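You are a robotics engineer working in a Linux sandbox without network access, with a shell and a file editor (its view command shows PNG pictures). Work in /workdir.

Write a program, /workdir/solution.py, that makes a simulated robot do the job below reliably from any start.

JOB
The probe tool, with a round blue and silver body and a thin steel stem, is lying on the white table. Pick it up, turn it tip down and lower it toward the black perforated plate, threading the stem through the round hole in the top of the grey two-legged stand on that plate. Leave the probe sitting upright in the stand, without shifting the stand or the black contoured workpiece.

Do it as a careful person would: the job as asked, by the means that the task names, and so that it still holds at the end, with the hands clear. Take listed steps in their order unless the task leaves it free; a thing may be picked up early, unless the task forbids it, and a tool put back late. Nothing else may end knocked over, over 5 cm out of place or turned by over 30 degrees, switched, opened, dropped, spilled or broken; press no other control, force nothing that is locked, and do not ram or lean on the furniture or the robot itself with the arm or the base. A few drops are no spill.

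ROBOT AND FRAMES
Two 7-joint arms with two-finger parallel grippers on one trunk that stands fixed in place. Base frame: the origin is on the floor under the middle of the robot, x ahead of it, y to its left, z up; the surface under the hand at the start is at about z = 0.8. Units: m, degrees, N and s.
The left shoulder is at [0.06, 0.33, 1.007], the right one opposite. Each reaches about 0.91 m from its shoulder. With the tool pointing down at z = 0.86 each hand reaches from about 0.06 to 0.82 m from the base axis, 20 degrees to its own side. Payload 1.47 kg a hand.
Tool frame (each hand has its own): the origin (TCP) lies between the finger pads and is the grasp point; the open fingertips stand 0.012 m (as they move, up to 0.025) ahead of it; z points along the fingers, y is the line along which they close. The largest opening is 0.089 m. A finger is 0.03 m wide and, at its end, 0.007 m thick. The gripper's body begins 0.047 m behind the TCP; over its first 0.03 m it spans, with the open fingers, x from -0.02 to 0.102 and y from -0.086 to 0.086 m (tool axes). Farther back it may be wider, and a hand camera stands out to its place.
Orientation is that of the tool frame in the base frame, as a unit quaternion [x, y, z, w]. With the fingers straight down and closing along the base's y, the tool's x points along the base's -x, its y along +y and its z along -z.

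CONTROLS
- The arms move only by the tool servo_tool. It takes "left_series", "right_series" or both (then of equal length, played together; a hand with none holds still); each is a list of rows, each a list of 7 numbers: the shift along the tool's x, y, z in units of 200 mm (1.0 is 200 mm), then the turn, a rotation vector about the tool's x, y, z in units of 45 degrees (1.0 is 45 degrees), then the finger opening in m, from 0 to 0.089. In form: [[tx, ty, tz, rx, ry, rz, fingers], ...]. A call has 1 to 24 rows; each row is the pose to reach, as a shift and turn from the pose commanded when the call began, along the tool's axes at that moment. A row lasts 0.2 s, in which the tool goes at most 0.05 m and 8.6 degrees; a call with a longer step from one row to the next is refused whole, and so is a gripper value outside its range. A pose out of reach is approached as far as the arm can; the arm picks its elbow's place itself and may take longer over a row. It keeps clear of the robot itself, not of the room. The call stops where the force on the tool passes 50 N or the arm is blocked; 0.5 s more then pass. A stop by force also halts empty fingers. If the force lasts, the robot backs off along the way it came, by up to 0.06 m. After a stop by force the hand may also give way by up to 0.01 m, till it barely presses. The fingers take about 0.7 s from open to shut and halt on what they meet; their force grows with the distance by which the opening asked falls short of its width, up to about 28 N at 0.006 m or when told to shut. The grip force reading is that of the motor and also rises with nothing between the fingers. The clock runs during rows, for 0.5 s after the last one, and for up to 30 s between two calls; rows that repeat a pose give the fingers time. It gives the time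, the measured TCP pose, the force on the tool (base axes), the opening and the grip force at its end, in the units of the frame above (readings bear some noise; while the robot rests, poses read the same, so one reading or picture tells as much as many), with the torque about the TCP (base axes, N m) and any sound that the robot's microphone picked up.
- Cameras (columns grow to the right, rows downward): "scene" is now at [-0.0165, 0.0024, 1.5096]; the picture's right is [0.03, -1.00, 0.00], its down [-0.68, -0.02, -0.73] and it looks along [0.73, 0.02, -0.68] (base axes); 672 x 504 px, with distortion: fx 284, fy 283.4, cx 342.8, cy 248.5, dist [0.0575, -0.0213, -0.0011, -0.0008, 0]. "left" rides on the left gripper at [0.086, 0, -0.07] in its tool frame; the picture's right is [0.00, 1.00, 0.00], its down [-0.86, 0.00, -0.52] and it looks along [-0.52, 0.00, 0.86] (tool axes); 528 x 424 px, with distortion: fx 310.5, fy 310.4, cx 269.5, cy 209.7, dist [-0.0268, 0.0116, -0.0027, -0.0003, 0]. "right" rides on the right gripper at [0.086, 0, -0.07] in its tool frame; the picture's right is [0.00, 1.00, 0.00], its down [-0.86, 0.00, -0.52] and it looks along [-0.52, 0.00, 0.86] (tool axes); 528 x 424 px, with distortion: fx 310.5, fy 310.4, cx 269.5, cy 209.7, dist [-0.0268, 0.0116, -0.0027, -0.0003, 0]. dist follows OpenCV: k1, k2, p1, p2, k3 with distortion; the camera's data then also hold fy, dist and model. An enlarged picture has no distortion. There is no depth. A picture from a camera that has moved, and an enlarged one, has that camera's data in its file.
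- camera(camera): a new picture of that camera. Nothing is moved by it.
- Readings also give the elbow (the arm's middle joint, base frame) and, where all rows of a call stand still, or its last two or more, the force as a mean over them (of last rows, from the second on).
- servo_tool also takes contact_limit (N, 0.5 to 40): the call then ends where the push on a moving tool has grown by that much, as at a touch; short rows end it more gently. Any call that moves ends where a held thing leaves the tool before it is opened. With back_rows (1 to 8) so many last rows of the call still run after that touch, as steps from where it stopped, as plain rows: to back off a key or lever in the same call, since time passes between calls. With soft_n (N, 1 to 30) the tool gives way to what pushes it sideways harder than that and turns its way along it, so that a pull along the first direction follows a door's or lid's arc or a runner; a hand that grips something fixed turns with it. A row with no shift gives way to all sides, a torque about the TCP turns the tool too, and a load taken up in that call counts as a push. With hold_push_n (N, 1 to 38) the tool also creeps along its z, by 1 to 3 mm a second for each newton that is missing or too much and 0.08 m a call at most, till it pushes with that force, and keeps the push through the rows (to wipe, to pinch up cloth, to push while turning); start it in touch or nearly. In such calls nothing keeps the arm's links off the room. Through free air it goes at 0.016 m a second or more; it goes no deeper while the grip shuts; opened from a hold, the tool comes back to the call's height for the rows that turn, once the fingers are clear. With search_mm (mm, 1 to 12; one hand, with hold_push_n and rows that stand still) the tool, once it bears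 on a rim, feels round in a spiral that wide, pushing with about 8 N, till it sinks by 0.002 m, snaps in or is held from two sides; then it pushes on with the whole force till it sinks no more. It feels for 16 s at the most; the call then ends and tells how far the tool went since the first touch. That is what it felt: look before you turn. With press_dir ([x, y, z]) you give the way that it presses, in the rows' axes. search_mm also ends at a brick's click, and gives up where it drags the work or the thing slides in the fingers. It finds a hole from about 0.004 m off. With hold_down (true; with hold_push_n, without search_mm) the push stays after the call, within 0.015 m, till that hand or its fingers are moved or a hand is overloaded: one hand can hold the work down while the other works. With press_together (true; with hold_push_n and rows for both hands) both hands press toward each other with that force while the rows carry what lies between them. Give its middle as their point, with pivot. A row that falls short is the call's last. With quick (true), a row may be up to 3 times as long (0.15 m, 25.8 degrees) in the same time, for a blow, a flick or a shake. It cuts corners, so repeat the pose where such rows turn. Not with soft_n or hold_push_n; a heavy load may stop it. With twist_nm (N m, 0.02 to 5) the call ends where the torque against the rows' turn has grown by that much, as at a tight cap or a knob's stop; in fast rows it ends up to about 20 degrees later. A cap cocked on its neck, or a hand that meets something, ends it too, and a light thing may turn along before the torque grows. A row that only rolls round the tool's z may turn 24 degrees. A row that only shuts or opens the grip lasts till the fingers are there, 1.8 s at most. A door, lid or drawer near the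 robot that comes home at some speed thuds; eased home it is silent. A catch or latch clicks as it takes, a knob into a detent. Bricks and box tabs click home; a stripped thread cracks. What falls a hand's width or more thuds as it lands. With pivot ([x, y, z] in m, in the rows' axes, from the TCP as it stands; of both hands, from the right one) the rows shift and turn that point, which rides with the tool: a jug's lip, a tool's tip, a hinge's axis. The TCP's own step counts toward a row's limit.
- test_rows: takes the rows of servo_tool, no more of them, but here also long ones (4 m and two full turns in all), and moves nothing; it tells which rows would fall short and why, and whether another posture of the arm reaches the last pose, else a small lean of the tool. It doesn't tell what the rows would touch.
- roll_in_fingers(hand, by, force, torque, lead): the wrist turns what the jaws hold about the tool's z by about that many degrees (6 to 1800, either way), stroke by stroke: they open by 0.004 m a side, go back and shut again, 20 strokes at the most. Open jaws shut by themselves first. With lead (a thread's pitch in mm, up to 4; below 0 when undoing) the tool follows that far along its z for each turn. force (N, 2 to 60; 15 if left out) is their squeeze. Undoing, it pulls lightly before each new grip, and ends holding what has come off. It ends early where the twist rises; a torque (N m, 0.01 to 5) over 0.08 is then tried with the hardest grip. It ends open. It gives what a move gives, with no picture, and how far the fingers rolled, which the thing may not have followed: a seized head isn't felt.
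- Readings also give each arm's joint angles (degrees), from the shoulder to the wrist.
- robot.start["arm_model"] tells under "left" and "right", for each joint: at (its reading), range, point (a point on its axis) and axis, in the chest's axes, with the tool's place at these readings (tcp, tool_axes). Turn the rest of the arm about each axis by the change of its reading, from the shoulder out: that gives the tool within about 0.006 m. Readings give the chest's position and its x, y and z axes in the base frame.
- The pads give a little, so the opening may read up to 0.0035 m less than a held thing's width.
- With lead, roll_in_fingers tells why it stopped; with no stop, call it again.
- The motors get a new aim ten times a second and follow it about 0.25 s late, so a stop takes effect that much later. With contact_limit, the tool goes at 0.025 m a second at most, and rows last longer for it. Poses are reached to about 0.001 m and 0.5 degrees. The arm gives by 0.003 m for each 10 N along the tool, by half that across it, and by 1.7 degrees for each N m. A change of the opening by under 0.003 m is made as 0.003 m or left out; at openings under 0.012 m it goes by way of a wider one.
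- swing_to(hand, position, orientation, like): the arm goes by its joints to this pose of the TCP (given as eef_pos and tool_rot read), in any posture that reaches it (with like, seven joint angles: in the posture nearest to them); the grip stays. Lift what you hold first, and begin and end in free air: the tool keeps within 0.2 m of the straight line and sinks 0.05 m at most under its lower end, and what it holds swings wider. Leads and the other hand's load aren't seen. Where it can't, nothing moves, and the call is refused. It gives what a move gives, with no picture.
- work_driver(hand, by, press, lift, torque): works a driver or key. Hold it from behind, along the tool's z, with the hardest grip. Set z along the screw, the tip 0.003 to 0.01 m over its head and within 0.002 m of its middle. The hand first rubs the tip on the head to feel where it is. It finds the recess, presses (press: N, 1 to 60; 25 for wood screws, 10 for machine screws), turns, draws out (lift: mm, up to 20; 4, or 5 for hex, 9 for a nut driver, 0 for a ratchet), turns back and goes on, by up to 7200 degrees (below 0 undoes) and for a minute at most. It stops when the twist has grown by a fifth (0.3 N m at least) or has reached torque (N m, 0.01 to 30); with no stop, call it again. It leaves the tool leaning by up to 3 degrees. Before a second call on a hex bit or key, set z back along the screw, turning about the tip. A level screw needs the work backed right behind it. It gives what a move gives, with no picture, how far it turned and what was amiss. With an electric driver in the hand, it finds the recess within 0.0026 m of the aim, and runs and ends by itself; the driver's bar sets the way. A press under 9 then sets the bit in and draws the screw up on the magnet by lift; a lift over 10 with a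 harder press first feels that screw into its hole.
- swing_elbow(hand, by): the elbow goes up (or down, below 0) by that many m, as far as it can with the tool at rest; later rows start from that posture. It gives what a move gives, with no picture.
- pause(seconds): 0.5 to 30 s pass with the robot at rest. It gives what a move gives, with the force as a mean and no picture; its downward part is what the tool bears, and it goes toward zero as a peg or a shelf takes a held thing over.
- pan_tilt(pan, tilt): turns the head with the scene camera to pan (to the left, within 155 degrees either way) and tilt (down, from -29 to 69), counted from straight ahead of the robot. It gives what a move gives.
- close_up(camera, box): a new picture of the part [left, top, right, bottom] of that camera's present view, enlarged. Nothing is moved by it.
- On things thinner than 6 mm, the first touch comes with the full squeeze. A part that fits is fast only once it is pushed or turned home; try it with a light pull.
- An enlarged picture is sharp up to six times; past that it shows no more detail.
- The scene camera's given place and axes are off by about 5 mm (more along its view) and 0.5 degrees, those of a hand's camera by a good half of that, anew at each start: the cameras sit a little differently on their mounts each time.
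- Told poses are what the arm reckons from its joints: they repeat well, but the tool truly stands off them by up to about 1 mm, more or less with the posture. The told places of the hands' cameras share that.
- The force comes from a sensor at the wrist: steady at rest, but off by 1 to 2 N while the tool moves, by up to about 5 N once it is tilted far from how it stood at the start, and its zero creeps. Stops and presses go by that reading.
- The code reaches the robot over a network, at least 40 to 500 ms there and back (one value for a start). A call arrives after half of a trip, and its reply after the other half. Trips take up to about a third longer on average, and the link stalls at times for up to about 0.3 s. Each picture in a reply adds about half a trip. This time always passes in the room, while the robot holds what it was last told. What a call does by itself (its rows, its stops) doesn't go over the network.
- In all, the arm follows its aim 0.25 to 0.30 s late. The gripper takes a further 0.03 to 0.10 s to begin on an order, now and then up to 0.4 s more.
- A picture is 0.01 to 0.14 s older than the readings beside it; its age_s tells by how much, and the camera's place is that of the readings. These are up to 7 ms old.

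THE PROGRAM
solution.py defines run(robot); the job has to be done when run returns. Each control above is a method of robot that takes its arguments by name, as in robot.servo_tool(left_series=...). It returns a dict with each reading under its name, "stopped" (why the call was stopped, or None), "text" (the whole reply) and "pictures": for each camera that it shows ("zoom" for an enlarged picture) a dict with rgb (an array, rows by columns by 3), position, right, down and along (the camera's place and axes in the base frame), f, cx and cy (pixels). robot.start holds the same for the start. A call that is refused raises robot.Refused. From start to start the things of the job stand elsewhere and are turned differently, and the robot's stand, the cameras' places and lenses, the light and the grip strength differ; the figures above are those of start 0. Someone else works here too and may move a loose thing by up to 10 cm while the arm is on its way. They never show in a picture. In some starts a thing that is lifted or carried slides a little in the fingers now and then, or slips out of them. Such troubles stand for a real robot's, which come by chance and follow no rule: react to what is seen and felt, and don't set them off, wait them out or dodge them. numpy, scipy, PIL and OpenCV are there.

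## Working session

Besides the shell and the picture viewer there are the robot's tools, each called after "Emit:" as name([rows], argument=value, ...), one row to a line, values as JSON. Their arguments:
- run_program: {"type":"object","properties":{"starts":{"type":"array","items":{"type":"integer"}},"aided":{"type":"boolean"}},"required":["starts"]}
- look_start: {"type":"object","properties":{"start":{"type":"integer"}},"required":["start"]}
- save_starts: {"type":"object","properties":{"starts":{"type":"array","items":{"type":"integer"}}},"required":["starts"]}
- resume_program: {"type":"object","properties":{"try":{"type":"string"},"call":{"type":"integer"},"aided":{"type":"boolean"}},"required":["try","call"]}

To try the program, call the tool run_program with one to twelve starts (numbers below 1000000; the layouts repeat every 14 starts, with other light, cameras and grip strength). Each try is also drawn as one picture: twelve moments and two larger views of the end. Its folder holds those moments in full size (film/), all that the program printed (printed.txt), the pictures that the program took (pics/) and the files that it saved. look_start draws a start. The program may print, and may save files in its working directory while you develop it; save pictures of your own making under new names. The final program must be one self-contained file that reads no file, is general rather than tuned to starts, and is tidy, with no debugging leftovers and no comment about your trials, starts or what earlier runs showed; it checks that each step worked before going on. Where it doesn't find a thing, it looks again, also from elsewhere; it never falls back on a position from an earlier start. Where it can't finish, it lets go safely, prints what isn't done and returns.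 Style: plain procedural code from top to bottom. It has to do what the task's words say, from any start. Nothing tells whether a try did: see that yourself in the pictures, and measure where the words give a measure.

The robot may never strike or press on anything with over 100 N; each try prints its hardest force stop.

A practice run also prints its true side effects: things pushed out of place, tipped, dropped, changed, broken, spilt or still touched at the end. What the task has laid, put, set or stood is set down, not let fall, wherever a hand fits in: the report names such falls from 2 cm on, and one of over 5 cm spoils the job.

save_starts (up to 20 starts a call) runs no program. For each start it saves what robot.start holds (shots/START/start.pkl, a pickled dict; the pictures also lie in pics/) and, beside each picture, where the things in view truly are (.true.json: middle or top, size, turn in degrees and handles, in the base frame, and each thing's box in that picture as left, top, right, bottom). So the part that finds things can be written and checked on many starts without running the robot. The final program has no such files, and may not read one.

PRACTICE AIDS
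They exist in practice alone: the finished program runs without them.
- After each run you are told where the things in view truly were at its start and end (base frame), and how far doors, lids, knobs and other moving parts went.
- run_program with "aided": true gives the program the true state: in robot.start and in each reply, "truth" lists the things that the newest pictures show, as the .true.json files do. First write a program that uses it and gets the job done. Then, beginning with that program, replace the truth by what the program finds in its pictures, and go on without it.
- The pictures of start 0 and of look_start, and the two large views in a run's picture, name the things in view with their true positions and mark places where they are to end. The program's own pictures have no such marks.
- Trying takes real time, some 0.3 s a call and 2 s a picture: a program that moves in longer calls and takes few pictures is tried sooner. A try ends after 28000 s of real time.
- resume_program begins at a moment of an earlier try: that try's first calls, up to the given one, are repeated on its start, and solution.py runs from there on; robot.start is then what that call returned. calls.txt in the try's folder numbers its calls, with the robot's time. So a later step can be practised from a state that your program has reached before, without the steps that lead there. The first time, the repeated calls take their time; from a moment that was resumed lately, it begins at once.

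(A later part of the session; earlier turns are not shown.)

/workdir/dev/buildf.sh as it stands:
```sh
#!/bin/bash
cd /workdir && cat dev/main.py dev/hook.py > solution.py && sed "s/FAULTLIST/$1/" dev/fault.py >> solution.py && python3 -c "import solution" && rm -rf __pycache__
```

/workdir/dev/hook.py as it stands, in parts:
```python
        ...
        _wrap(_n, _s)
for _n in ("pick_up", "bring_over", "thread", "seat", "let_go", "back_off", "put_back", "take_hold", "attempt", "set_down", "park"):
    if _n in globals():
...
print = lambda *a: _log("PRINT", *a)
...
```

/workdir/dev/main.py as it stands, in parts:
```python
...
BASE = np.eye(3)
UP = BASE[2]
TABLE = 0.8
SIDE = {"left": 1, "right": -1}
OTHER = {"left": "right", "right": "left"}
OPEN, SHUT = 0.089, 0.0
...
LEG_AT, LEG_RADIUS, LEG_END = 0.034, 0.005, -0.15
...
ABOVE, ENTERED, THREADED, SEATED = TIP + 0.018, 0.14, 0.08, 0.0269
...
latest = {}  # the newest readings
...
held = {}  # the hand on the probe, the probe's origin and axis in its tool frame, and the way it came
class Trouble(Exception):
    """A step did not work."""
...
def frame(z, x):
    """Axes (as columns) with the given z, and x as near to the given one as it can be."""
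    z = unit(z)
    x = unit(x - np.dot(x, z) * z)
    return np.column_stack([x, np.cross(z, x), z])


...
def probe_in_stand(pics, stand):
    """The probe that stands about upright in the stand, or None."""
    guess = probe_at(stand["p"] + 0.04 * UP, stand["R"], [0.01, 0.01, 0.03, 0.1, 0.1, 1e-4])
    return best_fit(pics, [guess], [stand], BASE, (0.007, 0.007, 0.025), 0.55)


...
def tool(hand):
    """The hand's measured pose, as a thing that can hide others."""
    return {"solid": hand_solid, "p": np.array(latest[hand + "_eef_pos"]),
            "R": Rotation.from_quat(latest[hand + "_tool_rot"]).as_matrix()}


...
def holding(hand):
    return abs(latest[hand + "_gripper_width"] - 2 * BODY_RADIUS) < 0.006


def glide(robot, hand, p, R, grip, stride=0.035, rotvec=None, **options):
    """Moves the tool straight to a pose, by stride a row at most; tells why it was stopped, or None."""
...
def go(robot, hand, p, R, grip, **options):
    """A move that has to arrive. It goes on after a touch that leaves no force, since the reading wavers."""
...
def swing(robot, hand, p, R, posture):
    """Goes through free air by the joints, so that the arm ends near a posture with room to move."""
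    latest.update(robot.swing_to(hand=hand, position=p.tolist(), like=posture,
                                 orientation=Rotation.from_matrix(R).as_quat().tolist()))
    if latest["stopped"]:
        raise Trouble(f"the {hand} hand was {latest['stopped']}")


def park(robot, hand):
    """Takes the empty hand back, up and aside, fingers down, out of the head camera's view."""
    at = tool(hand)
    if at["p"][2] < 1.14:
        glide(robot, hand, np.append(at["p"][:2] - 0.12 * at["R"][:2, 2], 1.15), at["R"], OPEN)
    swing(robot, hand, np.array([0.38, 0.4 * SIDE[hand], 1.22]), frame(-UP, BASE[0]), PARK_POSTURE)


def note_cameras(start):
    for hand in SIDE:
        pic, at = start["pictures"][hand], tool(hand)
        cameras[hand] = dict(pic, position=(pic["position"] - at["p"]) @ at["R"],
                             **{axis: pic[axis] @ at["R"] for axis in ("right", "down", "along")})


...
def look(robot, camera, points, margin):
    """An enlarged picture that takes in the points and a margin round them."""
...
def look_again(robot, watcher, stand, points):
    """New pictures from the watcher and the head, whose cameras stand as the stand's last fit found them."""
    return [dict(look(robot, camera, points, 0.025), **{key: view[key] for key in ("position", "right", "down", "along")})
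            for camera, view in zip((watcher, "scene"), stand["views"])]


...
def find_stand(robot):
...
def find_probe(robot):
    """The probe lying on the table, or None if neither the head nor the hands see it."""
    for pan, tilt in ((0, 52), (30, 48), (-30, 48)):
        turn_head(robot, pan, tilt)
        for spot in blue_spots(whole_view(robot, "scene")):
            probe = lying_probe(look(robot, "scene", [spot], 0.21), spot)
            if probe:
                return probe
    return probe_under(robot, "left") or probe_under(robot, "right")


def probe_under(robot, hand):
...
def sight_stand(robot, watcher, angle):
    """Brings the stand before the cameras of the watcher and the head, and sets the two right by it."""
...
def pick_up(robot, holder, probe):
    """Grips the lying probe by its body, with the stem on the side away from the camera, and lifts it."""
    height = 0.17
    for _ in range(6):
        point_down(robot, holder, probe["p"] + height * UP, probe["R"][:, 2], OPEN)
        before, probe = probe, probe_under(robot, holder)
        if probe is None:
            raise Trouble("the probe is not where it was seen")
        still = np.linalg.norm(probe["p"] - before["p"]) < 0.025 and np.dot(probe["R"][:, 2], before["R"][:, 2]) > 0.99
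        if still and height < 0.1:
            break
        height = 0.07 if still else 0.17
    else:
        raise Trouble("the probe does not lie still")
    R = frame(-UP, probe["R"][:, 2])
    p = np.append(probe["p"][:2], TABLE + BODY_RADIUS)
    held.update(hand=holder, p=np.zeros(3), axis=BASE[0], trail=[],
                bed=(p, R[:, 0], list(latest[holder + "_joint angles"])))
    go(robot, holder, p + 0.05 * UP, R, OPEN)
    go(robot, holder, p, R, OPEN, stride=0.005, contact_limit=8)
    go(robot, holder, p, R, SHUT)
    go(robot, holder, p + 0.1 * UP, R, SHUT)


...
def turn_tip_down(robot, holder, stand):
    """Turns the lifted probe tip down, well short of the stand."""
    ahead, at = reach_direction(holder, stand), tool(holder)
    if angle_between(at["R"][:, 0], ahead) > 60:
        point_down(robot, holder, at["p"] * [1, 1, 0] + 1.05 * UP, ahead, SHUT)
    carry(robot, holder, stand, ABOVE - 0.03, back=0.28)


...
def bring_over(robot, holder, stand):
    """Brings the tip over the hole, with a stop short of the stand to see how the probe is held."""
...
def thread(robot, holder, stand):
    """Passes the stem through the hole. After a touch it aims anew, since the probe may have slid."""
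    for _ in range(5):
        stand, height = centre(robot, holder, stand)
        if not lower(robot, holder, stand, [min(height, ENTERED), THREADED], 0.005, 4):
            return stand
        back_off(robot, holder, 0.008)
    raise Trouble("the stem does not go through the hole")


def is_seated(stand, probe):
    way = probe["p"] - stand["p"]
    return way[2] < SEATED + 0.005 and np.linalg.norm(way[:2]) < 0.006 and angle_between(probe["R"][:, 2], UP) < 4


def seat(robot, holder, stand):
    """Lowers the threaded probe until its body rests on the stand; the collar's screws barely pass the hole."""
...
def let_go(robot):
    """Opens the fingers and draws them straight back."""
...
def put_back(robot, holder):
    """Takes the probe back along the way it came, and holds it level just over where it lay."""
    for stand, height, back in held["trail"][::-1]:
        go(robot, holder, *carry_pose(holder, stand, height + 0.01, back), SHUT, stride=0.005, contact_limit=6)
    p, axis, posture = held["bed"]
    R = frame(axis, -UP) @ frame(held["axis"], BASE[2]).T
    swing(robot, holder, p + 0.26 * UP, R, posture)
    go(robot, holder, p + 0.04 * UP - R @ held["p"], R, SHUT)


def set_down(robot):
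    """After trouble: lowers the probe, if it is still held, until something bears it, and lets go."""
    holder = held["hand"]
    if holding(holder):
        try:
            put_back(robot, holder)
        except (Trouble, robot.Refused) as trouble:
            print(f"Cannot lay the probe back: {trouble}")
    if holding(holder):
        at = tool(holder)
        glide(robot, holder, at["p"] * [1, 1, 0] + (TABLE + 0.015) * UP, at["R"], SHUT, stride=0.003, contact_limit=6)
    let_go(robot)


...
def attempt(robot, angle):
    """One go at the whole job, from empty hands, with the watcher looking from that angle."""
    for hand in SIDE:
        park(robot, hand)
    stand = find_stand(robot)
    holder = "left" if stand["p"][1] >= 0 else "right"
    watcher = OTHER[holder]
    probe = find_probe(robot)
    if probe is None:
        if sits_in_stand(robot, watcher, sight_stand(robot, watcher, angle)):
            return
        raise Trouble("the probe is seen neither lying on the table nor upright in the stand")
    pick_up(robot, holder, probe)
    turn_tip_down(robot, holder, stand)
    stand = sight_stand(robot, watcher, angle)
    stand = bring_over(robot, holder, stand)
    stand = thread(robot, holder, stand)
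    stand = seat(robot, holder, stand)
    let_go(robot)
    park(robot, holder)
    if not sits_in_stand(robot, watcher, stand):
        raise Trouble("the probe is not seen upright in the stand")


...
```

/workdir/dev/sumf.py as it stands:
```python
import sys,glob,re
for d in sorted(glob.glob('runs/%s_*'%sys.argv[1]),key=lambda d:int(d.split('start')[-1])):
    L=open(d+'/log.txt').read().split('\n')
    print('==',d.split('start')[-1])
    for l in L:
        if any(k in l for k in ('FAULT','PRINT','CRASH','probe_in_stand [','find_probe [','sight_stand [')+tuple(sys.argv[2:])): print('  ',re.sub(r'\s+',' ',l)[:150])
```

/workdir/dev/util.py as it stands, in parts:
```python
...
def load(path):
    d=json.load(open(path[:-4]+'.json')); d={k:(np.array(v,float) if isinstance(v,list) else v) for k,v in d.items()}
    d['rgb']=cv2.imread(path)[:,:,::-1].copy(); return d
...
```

```bash
cd /workdir; python3 dev/sumf.py 019 "lower touched" | grep -v "find_probe\|sight_stand\|probe_in_stand" | cut -c1-110 | paste -s | sed 's/==/\n==/g' | tr -s ' \t' ' '; for s in 36 32; do echo; echo == $s; grep -A22 FAULT runs/019_start$s/log.txt | grep -v " pic " | cut -c1-170; done
```

```text
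== 28 72.5 FAULT ('drop', 6) 76.7 PRINT Trouble: the probe is not in the fingers 117.7 PRINT Done: the probe sits upright in the stand. 
== 29 52.9 FAULT ('slide', 5, [-0.006, 0, -0.013]) 56.5 lower touched 88.4 lower touched 100.5 PRINT Done: the probe sits upright in the stand. 
== 30 54.5 FAULT ('slide', 'entered', [-0.006, 0, 0.017]) 78.9 lower touched 90.8 PRINT Done: the probe sits upright in the stand. 
== 31 72.8 FAULT ('drop', 6) 77.2 PRINT Trouble: the probe is not in the fingers 119.7 PRINT Done: the probe sits upright in the stand. 
== 32 72.9 lower touched 72.9 FAULT ('stop', 'touch') 72.9 PRINT Trouble: injected 96.8 PRINT Cannot lay the probe back: it found no way there; nothing moved 203.4 lower touched 214.6 PRINT Done: the probe sits upright in the stand. 
== 33 62.4 FAULT ('drop', 6) 66.1 PRINT Trouble: the probe is not in the fingers 99.2 PRINT Done: the probe sits upright in the stand. 
== 34 54.0 FAULT ('slide', 'entered', [0, 0, -0.017]) 77.6 lower touched 90.1 PRINT Done: the probe sits upright in the stand. 
== 35 54.0 FAULT ('slide', 'entered', [-0.006, 0, 0.017]) 79.3 lower touched 90.9 PRINT Done: the probe sits upright in the stand. 
== 36 73.0 lower touched 73.0 FAULT ('stop', 'touch') 73.0 PRINT Trouble: injected 74.9 PRINT Cannot lay the probe back: the left hand was stopped in row 7 (left hand): the force on the too 104.3 PRINT Done: the probe sits upright in the stand. 
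== 37 63.9 FAULT ('slide', 'entered', [0, 0, -0.017]) 93.7 lower touched 107.3 PRINT Done: the probe sits upright in the stand. 
== 40 62.1 FAULT ('slide', 'entered', [-0.006, 0, 0.017]) 89.9 lower touched 103.1 PRINT Done: the probe sits upright in the stand. 
== 41 75.9 lower touched 75.9 FAULT ('stop', 'touch') 75.9 PRINT Trouble: injected 191.2 lower touched 209.0 lower touched 222.5 PRINT Done: the probe sits upright in the stand.

== 36
  73.0 FAULT ('stop', 'touch')
  73.0 seat RAISED Trouble('injected')
  73.0 attempt RAISED Trouble('injected')
  73.0 PRINT Trouble: injected
  73.0   servo left [ 881.   133.3 1032.5] F [ 0.6 -2.6 -3.3] M [ 5.  5. 21.] w 0.0632 stopped in row 7 (left hand): the force on the tool changed by as much
  74.9 put_back RAISED Trouble("the left hand was stopped in row 7 (left hand): the force on the tool changed by as much as was asked; the commanded pose now lies on the 
  74.9 PRINT Cannot lay the probe back: the left hand was stopped in row 7 (left hand): the force on the tool changed by as much as was asked; the commanded pose now lies
  74.9   servo left [ 880.4  136.5 1022.9] F [ 0.8 -1.8 -2.9] M [ 3.  0. 16.] w 0.0632 stopped in row 6 (left hand): the force on the tool changed by as much
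  79.8 let_go done
  79.8 set_down done
  85.4 park done
  90.2 park done
  91.3 find_stand [898.  127.7 980. ] seen 0.63 ax [  0.  -0. 100.]
  97.8 probe_under None
  97.8 probe_under None
  97.8 find_probe None

== 32
  72.9 FAULT ('stop', 'touch')
  72.9 seat RAISED Trouble('injected')
  72.9 attempt RAISED Trouble('injected')
  72.9 PRINT Trouble: injected
  72.9   servo left [ 804.7   73.2 1070.3] F [-0.2 -0.4 -4.1] M [-2. -2. 11.] w 0.0632 
  76.3   servo left [ 785.1   84.5 1182.9] F [-0.1 -0.4 -4.2] M [-4. -3. 10.] w 0.0632 
  81.5   servo left [ 785.1   83.  1182.9] F [-0.1 -0.2 -4.2] M [-3. -2.  8.] w 0.0632 
  82.5   servo left [ 717.2  124.9 1183.6] F [ 0.1 -0.4 -4.1] M [-2. -2. 10.] w 0.0632 
  86.6   servo left [ 690.3  140.4 1183. ] F [ 0.  -0.5 -4.2] M [-4. -4. 11.] w 0.0632 
  88.6   servo left [ 594.1  202.1 1161.2] F [-0.2 -0.5 -4.1] M [-2. -1. 13.] w 0.0632 
  94.0   servo left [ 549.5  230.9 1151.8] F [ 0.1 -0.4 -4.1] M [-2. -1. 11.] w 0.0632 
  96.8 put_back RAISED Refused('it found no way there; nothing moved')
  96.8 PRINT Cannot lay the probe back: it found no way there; nothing moved
  96.8   servo left [ 549.6  230.8 1079.7] F [ 0.  -0.4 -4.2] M [-3. -3. 12.] w 0.0632 
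 102.4   servo left [ 549.4  230.7 1008.7] F [-0.1 -0.5 -3.9] M [-1.  1. 14.] w 0.0632 
 107.8   servo left [549.1 230.5 975.5] F [-0.3 -0.5 -4. ] M [-1. -1. 16.] w 0.0632 stopped in row 14 (left hand): the force on the tool changed by as muc
 114.4 let_go done
 114.4 set_down done
 121.8 park done
 126.7 park done
 127.8 find_stand [806.7  74.3 978.7] seen 0.92 ax [  0.  -0. 100.]
```

```bash
cd /workdir; grep -n "swing_to" runs/019_start32/calls.txt | cut -c1-260; sed -n 50,58p runs/019_start32/calls.txt | cut -c1-140; python3 - <<'E'
import pickle,numpy as np
s=pickle.load(open('shots/0/start.pkl','rb')); print(s['arm_model']['left']['range'])
for r in ('019_start32','019_start41','019_start36'):
    D=pickle.load(open('runs/'+r+'/data.pkl','rb'))
    for t,p,S in D[4:11:2]: print(r,t,S['left_joint angles'])
E
```

```text
1:1 3.6 s swing_to
2:2 7.1 s swing_to
22:22 35.7 s swing_to
61:61 121.8 s swing_to
63:63 126.7 s swing_to
86:86 165.5 s swing_to
117:117 214.6 s swing_to
120:120 215.9 s swing_to
122:122 220.9 s swing_to
50 82.5 s servo_tool
51 86.6 s servo_tool
52 88.6 s servo_tool
53 94.0 s servo_tool
54 96.8 s servo_tool
55 102.4 s servo_tool
56 107.8 s servo_tool
57 111.2 s servo_tool
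58 112.4 s servo_tool
[[-175.0, 175.0], [-116.0, 118.0], [-175.0, 175.0], [-3.0, 181.0], [-175.0, 175.0], [-95.0, 178.0], [-175.0, 175.0]]
019_start32 04_probe_under_left [44.6, 20.6, -1.5, 101.4, 0.4, 58.1, 43.1]
019_start32 06_sight_stand_right [-24.1, 1.3, 16.3, 147.7, -40.8, -71.4, 19.9]
019_start32 08_measure_right [-12.8, 21.0, 22.5, 115.9, -30.2, -52.7, 13.2]
019_start32 10_measure_right [-4.8, 39.4, 23.6, 88.7, -28.8, -41.1, 9.2]
019_start41 04_probe_under_left [42.7, 19.3, 0.7, 103.3, -0.3, 57.2, 43.4]
019_start41 06_sight_stand_right [-51.4, 20.7, 52.3, 132.1, -34.5, -57.8, 4.8]
019_start41 08_measure_right [-26.9, 43.2, 49.3, 95.3, -26.5, -37.3, -9.3]
019_start41 10_measure_right [-8.8, 67.1, 53.2, 53.7, -34.4, -19.2, -14.6]
019_start36 04_probe_under_left [42.5, 14.2, -3.8, 110.9, 1.4, 54.9, 37.6]
019_start36 06_sight_stand_right [-23.2, 11.0, 15.7, 135.2, -36.9, -66.0, 17.2]
019_start36 08_measure_right [-13.3, 29.8, 19.8, 102.5, -30.4, -47.6, 13.5]
019_start36 10_measure_right [-9.1, 49.5, 26.5, 67.9, -40.7, -26.1, 17.6]
```

```bash
cd /workdir; cat dev/main.py > solution.py; cat >> solution.py <<'E'


def run(robot):
    latest.update(robot.start)
    p = np.array([0.466, -0.05, 0.832]); R = frame(-UP, BASE[0])
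    at = tool("left")
    print(latest["left_joint angles"], at["p"])
    like = [44.6, 20.6, -1.5, 101.4, 0.4, 58.1, 43.1]
    for name, q, Q in (("direct", p + 0.2 * UP, R), ("in place", at["p"], frame(-UP, at["R"][:, 2]))):
        rv = Rotation.from_matrix(at["R"].T @ Q).as_rotvec(); sh = (q - at["p"]) @ at["R"]
        rows = [[*(s * sh / 0.2), *(s * rv / (np.pi / 4)), 0] for s in np.linspace(0, 1, 19)[1:]]
        print(name, robot.test_rows(left_series=np.array(rows).tolist())["text"][:400])
    for h, lk in ((0.26, like), (0.2, like), (0.32, like), (0.26, None)):
        try:
            k = dict(like=lk) if lk else {}
            r = robot.swing_to(hand="left", position=(p + h * UP).tolist(), orientation=Rotation.from_matrix(R).as_quat().tolist(), **k)
            print(h, lk, "ok", r["left_joint angles"]); break
        except robot.Refused as e:
            print(h, lk, e)
E
```

```text
(no output)
```

Emit:
resume_program(try="019_start32", call=54, aided=true)

```text
start 32: the program ran to its end; ended at 101 s after 4 calls; force stops 0; side effects: probe is still touched; picture: runs/020_start32/film.png
truly, at the start (base frame, m): probe tool middle [0.391, -0.05, 0.832], turned -90.0 degrees; probe stand middle [0.805, 0.072, 0.898], turned -108.0 degrees; black contour workpiece middle [0.87, 0.27, 0.836], turned -89.0 degrees; probe power button middle [0.466, -0.05, 0.865], slid to -0.0 (shut 0.0, open 0.002); probe roller middle [0.305, -0.05, 0.832], turned to -0.0 degrees (shut 0.0, open 360.0)
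truly, at the end (base frame, m): probe tool middle [0.391, -0.05, 1.032], turned -90.0 degrees; probe stand middle [0.805, 0.072, 0.898], turned -108.0 degrees; black contour workpiece middle [0.87, 0.27, 0.836], turned -89.0 degrees; probe power button middle [0.466, -0.05, 1.064], slid to -0.0 (shut 0.0, open 0.002); probe roller middle [0.305, -0.05, 1.032], turned to 0.3 degrees (shut 0.0, open 360.0); hexagon clamp bolt middle [0.838, 0.212, 0.827], turned -89.0 degrees; stepped steel weight middle [1.043, -0.378, 0.849], turned 60.0 degrees
truly, parts that move: probe power button slides from 0 (shut) to 2 (open) mm: -0 at the start, -0 to -0 on the way, -0 at the end; probe roller turns from 0 (shut) to 360 (open) degrees: -0 at the start, -0 to 0.8 on the way, 0.3 at the end
[-24.3, -0.2, 15.4, 147.2, -42.2, -71.0, 21.7] [0.5494 0.2308 1.1518]
direct every row is in reach
in place every row is in reach
0.26 [44.6, 20.6, -1.5, 101.4, 0.4, 58.1, 43.1] it found no way there; nothing moved
0.2 [44.6, 20.6, -1.5, 101.4, 0.4, 58.1, 43.1] ok [42.9, 15.7, 0.3, 86.3, -0.1, 78.2, 43.2]
```

```bash
cd /workdir; for s in 34 35 29; do echo == $s; grep -B1 -A9 FAULT runs/019_start$s/log.txt | grep -v " pic " | cut -c1-190; done
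python3 - <<'E'
s=open('dev/main.py').read()
def rep(old,new):
    global s
    assert s.count(old)==1,(s.count(old),old)
    s=s.replace(old,new)
rep('''    held.update(hand=holder, p=np.zeros(3), axis=BASE[0], trail=[],
                bed=(p, R[:, 0], list(latest[holder + "_joint angles"])))
''','''    held.update(hand=holder, p=np.zeros(3), axis=BASE[0], bed=(p, R[:, 0]), trail=[], threaded=False)
''')
rep('''    p, axis, posture = held["bed"]
    R = frame(axis, -UP) @ frame(held["axis"], BASE[2]).T
    swing(robot, holder, p + 0.26 * UP, R, posture)
    go(robot, holder, p + 0.04 * UP - R @ held["p"], R, SHUT)
''','''    p, axis = held["bed"]
    R = frame(axis, -UP) @ frame(held["axis"], BASE[2]).T
    for height in (0.2, 0.04):
        go(robot, holder, p + height * UP - R @ held["p"], R, SHUT)
''')
rep('''[min(height, ENTERED), THREADED], 0.005, 4):
            return stand
''','''[min(height, ENTERED), THREADED], 0.005, 4):
            held["threaded"] = True
            return stand
''')
rep('''    """After trouble: lowers the probe, if it is still held, until something bears it, and lets go."""
    holder = held["hand"]
    if holding(holder):
        try:''','''    """After trouble: lowers the probe, if it is still held, until the table or the stand bears it, and lets go."""
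    holder = held["hand"]
    if holding(holder) and not held["threaded"]:
        try:''')
rep('''    return [dict(look(robot, camera, points, 0.025), **{key: view[key] for key in ("position", "right", "down", "along")})
''','''    keys = ("position", "right", "down", "along")
    return [dict(look(robot, camera, points, 0.025), **{key: view[key] for key in keys})
''')
open('dev/main.py','w').write(s)
E
bash dev/buildf.sh '[("stop",0),("stop",1),("stop",2),("stop",4),("stop","entered"),("stop",6),("stop","touch")]'
```

```text
== 34
  54.0 lower free
  54.0 FAULT ('slide', 'entered', [0, 0, -0.017])
  55.1   servo left [ 922.8   82.4 1057. ] F [-0.3  0.1 -4.7] M [-3. -6.  2.] w 0.0632 
  58.4 lower free
  58.4 thread done
  58.4 measure rel [15.1 -7.3 79.4] ax [ 1.6 -0.6] held [ 3.4 -4.1 -3.1] [-0.4  2.2] seen 0.90 0.82 | err [ 2.1  0.6 -0.6] axerr [1.6 0.5]
  62.7   servo left [ 907.8   89.7 1052.2] F [-0.4  0.3 -4.6] M [-4. -7. -1.] w 0.0632 
  64.3   servo left [ 907.3   90.2 1046.5] F [-0.4  0.4 -4.3] M [-1. -2. -3.] w 0.0632 
  65.8   servo left [ 908.5   89.4 1041.1] F [-0.6  0.3 -4.5] M [-1. -3.  0.] w 0.0632 
== 35
  54.0 lower free
  54.0 FAULT ('slide', 'entered', [-0.006, 0, 0.017])
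  54.9   servo left [ 875.2   92.2 1063.5] F [-0.1  1.2 -4.4] M [ -2.  -5. -15.] w 0.0632 
  57.9 lower free
  57.9 thread done
  57.9 measure rel [-15.6   8.7  85.7] ax [-0.2  0.6] held [ 3.6 -0.1  3.1] [ 0.1 -0.7] seen 0.87 0.82 | err [ 0.4  0.7 -0.3] axerr [-0.2  0.6]
  61.9   servo left [ 889.7   83.  1059.3] F [ 0.1  1.  -4.1] M [ -1.  -2. -15.] w 0.0632 
  63.5   servo left [ 891.7   83.8 1053. ] F [ 0.   1.2 -4.4] M [ -3.  -5. -17.] w 0.0632 
  65.0   servo left [ 890.1   84.  1047.4] F [ 0.1  1.1 -4.4] M [ -2.  -4. -17.] w 0.0632 
== 29
  48.9 measure rel [-21.2  10.9 192.1] ax [-9.7  5.3] held [-3.7 -4.1 -1.5] [-0.1  0.3] seen 0.86 0.83 | err [ 1.6 -0.4 -0.4] axerr [ 0.7 -0.5]
  52.9 FAULT ('slide', 5, [-0.006, 0, -0.013])
  53.9   servo left [ 876.7  148.1 1146.4] F [ 4.6 -0.5  0.4] M [24. 21. -9.] w 0.0627 stopped in row 10 (left hand): the force on the tool changed by as muc
  56.5 lower touched
  58.3 back_off done
  58.3 measure rel [ -3.9   1.8 170.6] ax [-9.7  4.5] held [-3.4 -4.1 -1.1] [-0.1  0.3] seen 0.90 0.78 | err [0.9 0.3 0.1] axerr [ 0.7 -0.2]
  62.5   servo left [ 867.3  152.3 1122.4] F [ 4.5 -0.9 -1.1] M [26. 29. -9.] w 0.0627 
  64.7 lower free
  64.7   servo left [ 879.6  147.1 1062.1] F [ 4.  -1.  -1.6] M [23. 29. -2.] w 0.0627 
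```

Emit:
run_program(starts=[28,29,30,31,32,33,34,35,36,37,40,41], aided=true)

```text
start 28: the program ran to its end; ended at 217 s after 107 calls; force stops 0; side effects: none; picture: runs/021_start28/film.png
truly, at the start (base frame, m): probe tool middle [0.391, -0.1, 0.832], turned -90.0 degrees; probe stand middle [0.813, 0.042, 0.898], turned -148.0 degrees; black contour workpiece middle [0.87, 0.22, 0.836], turned -89.0 degrees; probe power button middle [0.466, -0.1, 0.865], slid to -0.0 (shut 0.0, open 0.002); probe roller middle [0.305, -0.1, 0.832], turned to -0.0 degrees (shut 0.0, open 360.0)
truly, at the end (base frame, m): probe tool middle [0.813, 0.042, 0.931], turned -123.0 degrees; probe stand middle [0.813, 0.042, 0.898], turned -148.0 degrees; black contour workpiece middle [0.87, 0.22, 0.836], turned -89.0 degrees
truly, parts that move: probe power button slides from 0 (shut) to 2 (open) mm: -0 at the start, -0 to -0 on the way, -0 at the end; probe roller turns from 0 (shut) to 360 (open) degrees: -0 at the start, -0.9 to 0.1 on the way, -0.9 at the end

start 29: the program ran to its end; ended at 194 s after 104 calls; force stops 0; side effects: none; picture: runs/021_start29/film.png
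truly, at the start (base frame, m): probe tool middle [0.392, 0.0, 0.832], turned -90.0 degrees; probe stand middle [0.878, 0.148, 0.898], turned 24.0 degrees; black contour workpiece middle [0.87, 0.32, 0.836], turned -89.0 degrees; probe power button middle [0.466, 0.0, 0.865], slid to -0.0 (shut 0.0, open 0.002); probe roller middle [0.305, 0.0, 0.832], turned to -0.0 degrees (shut 0.0, open 360.0)
truly, at the end (base frame, m): probe tool middle [0.878, 0.148, 0.931], turned -114.0 degrees; probe stand middle [0.878, 0.148, 0.898], turned 24.0 degrees; black contour workpiece middle [0.87, 0.32, 0.836], turned -89.0 degrees
truly, parts that move: probe power button slides from 0 (shut) to 2 (open) mm: -0 at the start, -0 to -0 on the way, -0 at the end; probe roller turns from 0 (shut) to 360 (open) degrees: -0 at the start, -0.5 to 0.1 on the way, -0.5 at the end

start 30: the program ran to its end; ended at 170 s after 99 calls; force stops 0; side effects: none; picture: runs/021_start30/film.png
truly, at the start (base frame, m): probe tool middle [0.392, -0.05, 0.832], turned -90.0 degrees; probe stand middle [0.804, 0.081, 0.898], turned 36.0 degrees; black contour workpiece middle [0.87, 0.27, 0.836], turned -89.0 degrees; probe power button middle [0.466, -0.05, 0.865], slid to -0.0 (shut 0.0, open 0.002); probe roller middle [0.305, -0.05, 0.832], turned to -0.0 degrees (shut 0.0, open 360.0)
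truly, at the end (base frame, m): probe tool middle [0.804, 0.082, 0.931], turned -121.0 degrees; probe stand middle [0.804, 0.081, 0.898], turned 36.0 degrees; black contour workpiece middle [0.87, 0.27, 0.836], turned -89.0 degrees
truly, parts that move: probe power button slides from 0 (shut) to 2 (open) mm: -0 at the start, -0 to -0 on the way, -0 at the end; probe roller turns from 0 (shut) to 360 (open) degrees: -0 at the start, -0 to 0.8 on the way, 0.8 at the end

start 31: the program ran to its end; ended at 164 s after 82 calls; force stops 0; side effects: none; picture: runs/021_start31/film.png
truly, at the start (base frame, m): probe tool middle [0.391, -0.05, 0.832], turned -90.0 degrees; probe stand middle [0.852, 0.086, 0.898], turned 78.0 degrees; black contour workpiece middle [0.87, 0.27, 0.836], turned -89.0 degrees; probe power button middle [0.466, -0.05, 0.865], slid to -0.0 (shut 0.0, open 0.002); probe roller middle [0.305, -0.05, 0.832], turned to -0.0 degrees (shut 0.0, open 360.0)
truly, at the end (base frame, m): probe tool middle [0.851, 0.086, 0.931], turned -119.0 degrees; probe stand middle [0.852, 0.086, 0.898], turned 78.0 degrees; black contour workpiece middle [0.87, 0.27, 0.836], turned -89.0 degrees
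truly, parts that move: probe power button slides from 0 (shut) to 2 (open) mm: -0 at the start, -0 to -0 on the way, -0 at the end; probe roller turns from 0 (shut) to 360 (open) degrees: -0 at the start, -0.3 to 0.9 on the way, 0.9 at the end

start 32: the program ran to its end; ended at 171 s after 99 calls; force stops 0; side effects: none; picture: runs/021_start32/film.png
truly, at the start (base frame, m): probe tool middle [0.391, -0.05, 0.832], turned -90.0 degrees; probe stand middle [0.805, 0.072, 0.898], turned -108.0 degrees; black contour workpiece middle [0.87, 0.27, 0.836], turned -89.0 degrees; probe power button middle [0.466, -0.05, 0.865], slid to -0.0 (shut 0.0, open 0.002); probe roller middle [0.305, -0.05, 0.832], turned to -0.0 degrees (shut 0.0, open 360.0)
truly, at the end (base frame, m): probe tool middle [0.805, 0.072, 0.931], turned -121.0 degrees; probe stand middle [0.805, 0.072, 0.898], turned -108.0 degrees; black contour workpiece middle [0.87, 0.27, 0.836], turned -89.0 degrees
truly, parts that move: probe power button slides from 0 (shut) to 2 (open) mm: -0 at the start, -0 to -0 on the way, -0 at the end; probe roller turns from 0 (shut) to 360 (open) degrees: -0 at the start, -0 to 1.7 on the way, 1.7 at the end

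start 33: the program ran to its end; ended at 117 s after 82 calls; force stops 0; side effects: none; picture: runs/021_start33/film.png
truly, at the start (base frame, m): probe tool middle [0.392, -0.05, 0.832], turned -90.0 degrees; probe stand middle [0.847, 0.084, 0.898], turned 12.0 degrees; black contour workpiece middle [0.87, 0.27, 0.836], turned -89.0 degrees; probe power button middle [0.466, -0.05, 0.865], slid to -0.0 (shut 0.0, open 0.002); probe roller middle [0.305, -0.05, 0.832], turned to -0.0 degrees (shut 0.0, open 360.0)
truly, at the end (base frame, m): probe tool middle [0.847, 0.084, 0.931], turned -120.0 degrees; probe stand middle [0.847, 0.084, 0.898], turned 12.0 degrees; black contour workpiece middle [0.87, 0.27, 0.836], turned -89.0 degrees
truly, parts that move: probe power button slides from 0 (shut) to 2 (open) mm: -0 at the start, -0 to -0 on the way, -0 at the end; probe roller turns from 0 (shut) to 360 (open) degrees: -0 at the start, -0 to 0.5 on the way, 0.5 at the end

start 34: the program ran to its end; ended at 221 s after 164 calls; force stops 0; side effects: none; picture: runs/021_start34/film.png
truly, at the start (base frame, m): probe tool middle [0.392, -0.05, 0.832], turned -90.0 degrees; probe stand middle [0.908, 0.09, 0.898], turned -151.0 degrees; black contour workpiece middle [0.87, 0.27, 0.836], turned -89.0 degrees; probe power button middle [0.466, -0.05, 0.865], slid to -0.0 (shut 0.0, open 0.002); probe roller middle [0.305, -0.05, 0.832], turned to -0.0 degrees (shut 0.0, open 360.0)
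truly, at the end (base frame, m): probe tool middle [0.907, 0.09, 0.931], turned -118.0 degrees; probe stand middle [0.908, 0.09, 0.898], turned -151.0 degrees; black contour workpiece middle [0.87, 0.27, 0.836], turned -89.0 degrees
truly, parts that move: probe power button slides from 0 (shut) to 2 (open) mm: -0 at the start, -0 to -0 on the way, -0 at the end; probe roller turns from 0 (shut) to 360 (open) degrees: -0 at the start, -0.3 to -0 on the way, -0.3 at the end

start 35: the program ran to its end; ended at 114 s after 79 calls; force stops 0; side effects: none; picture: runs/021_start35/film.png
truly, at the start (base frame, m): probe tool middle [0.392, -0.05, 0.832], turned -90.0 degrees; probe stand middle [0.892, 0.083, 0.898], turned -62.0 degrees; black contour workpiece middle [0.87, 0.27, 0.836], turned -89.0 degrees; probe power button middle [0.466, -0.05, 0.865], slid to -0.0 (shut 0.0, open 0.002); probe roller middle [0.305, -0.05, 0.832], turned to -0.0 degrees (shut 0.0, open 360.0)
truly, at the end (base frame, m): probe tool middle [0.892, 0.083, 0.931], turned -119.0 degrees; probe stand middle [0.892, 0.083, 0.898], turned -62.0 degrees; black contour workpiece middle [0.87, 0.27, 0.836], turned -89.0 degrees
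truly, parts that move: probe power button slides from 0 (shut) to 2 (open) mm: -0 at the start, -0 to -0 on the way, -0 at the end; probe roller turns from 0 (shut) to 360 (open) degrees: -0 at the start, -0 to 0.1 on the way, 0.1 at the end

start 36: the program ran to its end; ended at 124 s after 81 calls; force stops 0; side effects: none; picture: runs/021_start36/film.png
truly, at the start (base frame, m): probe tool middle [0.392, 0.0, 0.832], turned -90.0 degrees; probe stand middle [0.883, 0.134, 0.898], turned 28.0 degrees; black contour workpiece middle [0.87, 0.32, 0.836], turned -89.0 degrees; probe power button middle [0.466, 0.0, 0.865], slid to -0.0 (shut 0.0, open 0.002); probe roller middle [0.305, 0.0, 0.832], turned to -0.0 degrees (shut 0.0, open 360.0)
truly, at the end (base frame, m): probe tool middle [0.882, 0.134, 0.931], turned -116.0 degrees; probe stand middle [0.883, 0.134, 0.898], turned 28.0 degrees; black contour workpiece middle [0.87, 0.32, 0.836], turned -89.0 degrees
truly, parts that move: probe power button slides from 0 (shut) to 2 (open) mm: -0 at the start, -0 to -0 on the way, -0 at the end; probe roller turns from 0 (shut) to 360 (open) degrees: -0 at the start, -0 to 0.5 on the way, 0.4 at the end

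start 37: the program ran to its end; ended at 295 s after 173 calls; force stops 0; side effects: none; picture: runs/021_start37/film.png
truly, at the start (base frame, m): probe tool middle [0.392, -0.05, 0.832], turned -90.0 degrees; probe stand middle [0.846, 0.074, 0.898], turned 158.0 degrees; black contour workpiece middle [0.87, 0.27, 0.836], turned -89.0 degrees; probe power button middle [0.466, -0.05, 0.865], slid to -0.0 (shut 0.0, open 0.002); probe roller middle [0.305, -0.05, 0.832], turned to -0.0 degrees (shut 0.0, open 360.0)
truly, at the end (base frame, m): probe tool middle [0.845, 0.075, 0.931], turned -121.0 degrees; probe stand middle [0.846, 0.074, 0.898], turned 158.0 degrees; black contour workpiece middle [0.87, 0.27, 0.836], turned -89.0 degrees
truly, parts that move: probe power button slides from 0 (shut) to 2 (open) mm: -0 at the start, -0 to -0 on the way, -0 at the end; probe roller turns from 0 (shut) to 360 (open) degrees: -0 at the start, -0.5 to -0 on the way, -0.5 at the end

start 40: the program ran to its end; ended at 202 s after 104 calls; force stops 0; side effects: none; picture: runs/021_start40/film.png
truly, at the start (base frame, m): probe tool middle [0.391, -0.05, 0.832], turned -90.0 degrees; probe stand middle [0.912, 0.083, 0.898], turned -174.0 degrees; black contour workpiece middle [0.87, 0.27, 0.836], turned -89.0 degrees
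truly, at the end (base frame, m): probe tool middle [0.912, 0.083, 0.931], turned -118.0 degrees; probe stand middle [0.912, 0.083, 0.898], turned -174.0 degrees; black contour workpiece middle [0.87, 0.27, 0.836], turned -89.0 degrees
truly, parts that move: probe power button slides from 0 (shut) to 2 (open) mm: -0 at the start, -0 to -0 on the way, -0 at the end; probe roller turns from 0 (shut) to 360 (open) degrees: -0 at the start, -0.9 to -0 on the way, -0.9 at the end

start 41: the program ran to its end; ended at 129 s after 79 calls; force stops 0; side effects: none; picture: runs/021_start41/film.png
truly, at the start (base frame, m): probe tool middle [0.391, -0.05, 0.832], turned -90.0 degrees; probe stand middle [0.904, 0.091, 0.898], turned -167.0 degrees; black contour workpiece middle [0.87, 0.27, 0.836], turned -89.0 degrees; probe power button middle [0.466, -0.05, 0.865], slid to -0.0 (shut 0.0, open 0.002); probe roller middle [0.305, -0.05, 0.832], turned to -0.0 degrees (shut 0.0, open 360.0)
truly, at the end (base frame, m): probe tool middle [0.904, 0.091, 0.931], turned -118.0 degrees; probe stand middle [0.904, 0.091, 0.898], turned -167.0 degrees; black contour workpiece middle [0.87, 0.27, 0.836], turned -89.0 degrees
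truly, parts that move: probe power button slides from 0 (shut) to 2 (open) mm: -0 at the start, -0 to -0 on the way, -0 at the end; probe roller turns from 0 (shut) to 360 (open) degrees: -0 at the start, -0.1 to -0 on the way, -0.1 at the end
```

```bash
cd /workdir; python3 dev/sumf.py 021 | grep -v "find_probe\|sight_stand\|probe_in_stand" | cut -c1-130 | paste -s | sed 's/==/\n==/g' | tr -s ' \t' ' '; echo; grep -v " pic " runs/021_start37/log.txt | grep -A16 "Trouble: [^i]" | cut -c1-190 | head -5;  grep -v " pic " runs/021_start37/log.txt | grep -B14 "PRINT Trouble: [^i]" | cut -c1-190
```

```text
== 28 58.6 FAULT ('stop', 4) 58.6 PRINT Trouble: injected 209.0 PRINT Done: the probe sits upright in the stand. 
== 29 58.9 FAULT ('stop', 'entered') 58.9 PRINT Trouble: injected 187.5 PRINT Done: the probe sits upright in the stand. 
== 30 46.1 FAULT ('stop', 4) 46.1 PRINT Trouble: injected 164.0 PRINT Done: the probe sits upright in the stand. 
== 31 37.7 FAULT ('stop', 1) 37.7 PRINT Trouble: injected 156.1 PRINT Done: the probe sits upright in the stand. 
== 32 48.5 FAULT ('stop', 4) 48.5 PRINT Trouble: injected 164.9 PRINT Done: the probe sits upright in the stand. 
== 33 74.9 FAULT ('stop', 'touch') 74.9 PRINT Trouble: injected 109.8 PRINT Done: the probe sits upright in the stand. 
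== 34 61.2 FAULT ('stop', 6) 61.2 PRINT Trouble: injected 123.9 PRINT Trouble: the stand does not show clearly 170.1 PRINT Trouble: the stand does not show clearly 218.8 PRINT Trouble: the stand does not show clearly 218.8 PRINT Not done: the probe does not sit upright in the stand. 
== 35 75.4 FAULT ('stop', 'touch') 75.4 PRINT Trouble: injected 107.7 PRINT Done: the probe sits upright in the stand. 
== 36 24.8 FAULT ('stop', 0) 24.8 PRINT Trouble: injected 117.8 PRINT Done: the probe sits upright in the stand. 
== 37 72.9 FAULT ('stop', 6) 72.9 PRINT Trouble: injected 158.8 PRINT Trouble: the stand does not show clearly 223.6 PRINT Trouble: the stand does not show clearly 291.5 PRINT Trouble: the stand does not show clearly 291.5 PRINT Not done: the probe does not sit upright in the stand. 
== 40 59.7 FAULT ('stop', 'entered') 59.7 PRINT Trouble: injected 195.1 PRINT Done: the probe sits upright in the stand. 
== 41 84.8 FAULT ('stop', 'touch') 84.8 PRINT Trouble: injected 121.1 PRINT Done: the probe sits upright in the stand.

 158.8 PRINT Trouble: the stand does not show clearly
 159.9 park done
 161.0 park done
 162.4 find_stand [852.5  64.8 979.9] seen 0.46 ax [  0.  -0. 100.]
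 175.9 probe_under None
  89.3 park done
  94.7 park done
  96.1 find_stand [853.   64.9 979.9] seen 0.47 ax [  0.  -0. 100.]
 109.7 probe_under None
 109.7 probe_under None
 109.7 find_probe None
 115.1 find_stand [852.5  64.9 979.9] seen 0.46 ax [  0.  -0. 100.]
 128.8 park done
 130.2 find_stand [852.8  64.8 979.9] seen 0.46 ax [  0.  -0. 100.]
 143.7 park done
 145.1 find_stand [852.1  64.9 979.9] seen 0.46 ax [  0.  -0. 100.]
 158.8 park done
 158.8 sight_stand RAISED Trouble('the stand does not show clearly')
 158.8 attempt RAISED Trouble('the stand does not show clearly')
 158.8 PRINT Trouble: the stand does not show clearly
 159.9 park done
 161.0 park done
 162.4 find_stand [852.5  64.8 979.9] seen 0.46 ax [  0.  -0. 100.]
 175.9 probe_under None
 175.9 probe_under None
 175.9 find_probe None
 181.2 find_stand [852.8  64.7 979.8] seen 0.46 ax [  0.  -0. 100.]
 194.3 park done
 195.7 find_stand [853.2  64.7 979.8] seen 0.46 ax [  0.  -0. 100.]
 209.0 park done
 210.3 find_stand [853.1  64.7 979.8] seen 0.46 ax [  0.  -0. 100.]
 223.6 park done
 223.6 sight_stand RAISED Trouble('the stand does not show clearly')
 223.6 attempt RAISED Trouble('the stand does not show clearly')
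 223.6 PRINT Trouble: the stand does not show clearly
 224.7 park done
 225.8 park done
 227.3 find_stand [853.4  64.7 979.8] seen 0.45 ax [  0.  -0. 100.]
 240.4 probe_under None
 240.4 probe_under None
 240.4 find_probe None
 245.9 find_stand [854.2  64.8 979.8] seen 0.46 ax [  0.  -0. 100.]
 261.0 park done
 262.3 find_stand [853.8  64.8 979.8] seen 0.45 ax [  0.  -0. 100.]
 275.9 park done
 277.3 find_stand [854.2  64.7 979.8] seen 0.47 ax [  0.  -0. 100.]
 291.5 park done
 291.5 sight_stand RAISED Trouble('the stand does not show clearly')
 291.5 attempt RAISED Trouble('the stand does not show clearly')
 291.5 PRINT Trouble: the stand does not show clearly
```

```bash
cd /workdir; python3 - <<'E'
s=open('dev/main.py').read()
def rep(old,new):
    global s
    assert s.count(old)==1,(s.count(old),old)
    s=s.replace(old,new)
rep('''    """The probe lying on the table, or None if neither the head nor the hands see it."""
''','')
rep('''    return probe_under(robot, "left") or probe_under(robot, "right")
''','''    probe = probe_under(robot, "left") or probe_under(robot, "right")
    if probe is None:
        raise Trouble("the probe is not seen lying on the table")
    return probe
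''')
a=s.index('def set_down(')
s=s[:a]+'''def recover(robot, trouble):
    """Tells the trouble and frees the hand, after lowering the probe until the table or the stand bears it."""
    print(f"Trouble: {trouble}")
    if not held:
        return
    holder = held["hand"]
    if holding(holder) and not held["threaded"]:
        try:
            put_back(robot, holder)
        except (Trouble, robot.Refused) as hindrance:
            print(f"Cannot lay the probe back: {hindrance}")
    if holding(holder):
        at = tool(holder)
        glide(robot, holder, np.append(at["p"][:2], TABLE + 0.015), at["R"], SHUT, stride=0.003, contact_limit=6)
    let_go(robot)


def check_result(robot, watcher, stand):
    for _ in range(2):
        pics = look_again(robot, watcher, stand, [stand["p"] + 0.1 * UP, stand["p"] + LEG_END * UP])
        probe = probe_in_stand(pics, stand)
        if probe and is_seated(stand, probe):
            return
    raise Trouble("the probe is not seen upright in the stand")


def attempt(robot, angle):
    """One go at the whole job, from empty hands, with the watcher looking from that angle."""
    for hand in SIDE:
        park(robot, hand)
    stand = find_stand(robot)
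    holder = "left" if stand["p"][1] >= 0 else "right"
    pick_up(robot, holder, find_probe(robot))
    turn_tip_down(robot, holder, stand)
    stand = sight_stand(robot, OTHER[holder], angle)
    try:
        stand = bring_over(robot, holder, stand)
        stand = thread(robot, holder, stand)
        stand = seat(robot, holder, stand)
        let_go(robot)
    except (Trouble, robot.Refused) as trouble:
        recover(robot, trouble)
    park(robot, holder)
    check_result(robot, OTHER[holder], stand)


def run(robot):
    latest.update(robot.start)
    note_cameras(robot.start)
    for angle in (40, 47, 40, 33):
        try:
            attempt(robot, angle)
            print("Done: the probe sits upright in the stand.")
            break
        except (Trouble, robot.Refused) as trouble:
            recover(robot, trouble)
    else:
        print("Not done: the probe is not seen sitting upright in the stand.")
    for hand in SIDE:
        try:
            park(robot, hand)
        except (Trouble, robot.Refused) as trouble:
            print(f"The {hand} hand is not parked: {trouble}")
'''
open('dev/main.py','w').write(s)
h=open('dev/hook.py').read().replace('"set_down"','"recover"'); open('dev/hook.py','w').write(h)
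E
bash dev/buildf.sh '[("stop",6),("drop",6)]'; sed -i 's/holder = "left" if stand\["p"\]\[1\] >= 0 else "right"/holder = "left" if stand["p"][0] > 0.835 else "right"/' solution.py; grep -n 'holder = "left"' solution.py
```

```text
724:    holder = "left" if stand["p"][0] > 0.835 else "right"
```

Emit:
run_program(starts=[28,30,32,34,37], aided=true)

```text
start 28: the program ran to its end; ended at 94 s after 48 calls; force stops 0; side effects: none; picture: runs/022_start28/film.png
truly, at the start (base frame, m): probe tool middle [0.391, -0.1, 0.832], turned -90.0 degrees; probe stand middle [0.813, 0.042, 0.898], turned -148.0 degrees; black contour workpiece middle [0.87, 0.22, 0.836], turned -89.0 degrees; probe power button middle [0.466, -0.1, 0.865], slid to -0.0 (shut 0.0, open 0.002); probe roller middle [0.305, -0.1, 0.832], turned to -0.0 degrees (shut 0.0, open 360.0)
truly, at the end (base frame, m): probe tool middle [0.812, 0.042, 0.931], turned -52.0 degrees; probe stand middle [0.813, 0.042, 0.898], turned -148.0 degrees; black contour workpiece middle [0.87, 0.22, 0.836], turned -89.0 degrees
truly, parts that move: probe power button slides from 0 (shut) to 2 (open) mm: -0 at the start, -0 to -0 on the way, -0 at the end; probe roller turns from 0 (shut) to 360 (open) degrees: -0 at the start, -0 to 0.4 on the way, 0.4 at the end

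start 30: the program ran to its end; ended at 77 s after 48 calls; force stops 0; side effects: none; picture: runs/022_start30/film.png
truly, at the start (base frame, m): probe tool middle [0.392, -0.05, 0.832], turned -90.0 degrees; probe stand middle [0.804, 0.081, 0.898], turned 36.0 degrees; black contour workpiece middle [0.87, 0.27, 0.836], turned -89.0 degrees; probe power button middle [0.466, -0.05, 0.865], slid to -0.0 (shut 0.0, open 0.002); probe roller middle [0.305, -0.05, 0.832], turned to -0.0 degrees (shut 0.0, open 360.0)
truly, at the end (base frame, m): probe tool middle [0.802, 0.08, 0.931], turned -49.0 degrees; probe stand middle [0.804, 0.081, 0.898], turned 36.0 degrees; black contour workpiece middle [0.87, 0.27, 0.836], turned -89.0 degrees
truly, parts that move: probe power button slides from 0 (shut) to 2 (open) mm: -0 at the start, -0 to -0 on the way, -0 at the end; probe roller turns from 0 (shut) to 360 (open) degrees: -0 at the start, -0.1 to 0.1 on the way, 0.1 at the end

start 32: the program ran to its end; ended at 78 s after 47 calls; force stops 0; side effects: none; picture: runs/022_start32/film.png
truly, at the start (base frame, m): probe tool middle [0.391, -0.05, 0.832], turned -90.0 degrees; probe stand middle [0.805, 0.072, 0.898], turned -108.0 degrees; black contour workpiece middle [0.87, 0.27, 0.836], turned -89.0 degrees; probe power button middle [0.466, -0.05, 0.865], slid to -0.0 (shut 0.0, open 0.002); probe roller middle [0.305, -0.05, 0.832], turned to -0.0 degrees (shut 0.0, open 360.0)
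truly, at the end (base frame, m): probe tool middle [0.804, 0.072, 0.931], turned -49.0 degrees; probe stand middle [0.805, 0.072, 0.898], turned -108.0 degrees; black contour workpiece middle [0.87, 0.27, 0.836], turned -89.0 degrees
truly, parts that move: probe power button slides from 0 (shut) to 2 (open) mm: -0 at the start, -0 to -0 on the way, -0 at the end; probe roller turns from 0 (shut) to 360 (open) degrees: -0 at the start, -0 to 0.3 on the way, 0.3 at the end

start 34: the program ran to its end; ended at 80 s after 48 calls; force stops 0; side effects: none; picture: runs/022_start34/film.png
truly, at the start (base frame, m): probe tool middle [0.392, -0.05, 0.832], turned -90.0 degrees; probe stand middle [0.908, 0.09, 0.898], turned -151.0 degrees; black contour workpiece middle [0.87, 0.27, 0.836], turned -89.0 degrees; probe power button middle [0.466, -0.05, 0.865], slid to -0.0 (shut 0.0, open 0.002); probe roller middle [0.305, -0.05, 0.832], turned to -0.0 degrees (shut 0.0, open 360.0)
truly, at the end (base frame, m): probe tool middle [0.907, 0.091, 0.931], turned -99.0 degrees; probe stand middle [0.908, 0.09, 0.898], turned -151.0 degrees; black contour workpiece middle [0.87, 0.27, 0.836], turned -89.0 degrees
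truly, parts that move: probe power button slides from 0 (shut) to 2 (open) mm: -0 at the start, -0 to -0 on the way, -0 at the end; probe roller turns from 0 (shut) to 360 (open) degrees: -0 at the start, -0.7 to 0.1 on the way, -0.7 at the end

start 37: the program ran to its end; ended at 96 s after 48 calls; force stops 0; side effects: none; picture: runs/022_start37/film.png
truly, at the start (base frame, m): probe tool middle [0.392, -0.05, 0.832], turned -90.0 degrees; probe stand middle [0.846, 0.074, 0.898], turned 158.0 degrees; black contour workpiece middle [0.87, 0.27, 0.836], turned -89.0 degrees; probe power button middle [0.466, -0.05, 0.865], slid to -0.0 (shut 0.0, open 0.002); probe roller middle [0.305, -0.05, 0.832], turned to -0.0 degrees (shut 0.0, open 360.0)
truly, at the end (base frame, m): probe tool middle [0.847, 0.075, 0.931], turned -119.0 degrees; probe stand middle [0.846, 0.074, 0.898], turned 158.0 degrees; black contour workpiece middle [0.87, 0.27, 0.836], turned -89.0 degrees
truly, parts that move: probe power button slides from 0 (shut) to 2 (open) mm: -0 at the start, -0 to -0 on the way, -0 at the end; probe roller turns from 0 (shut) to 360 (open) degrees: -0 at the start, -0.1 to 0.1 on the way, -0.1 at the end
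```

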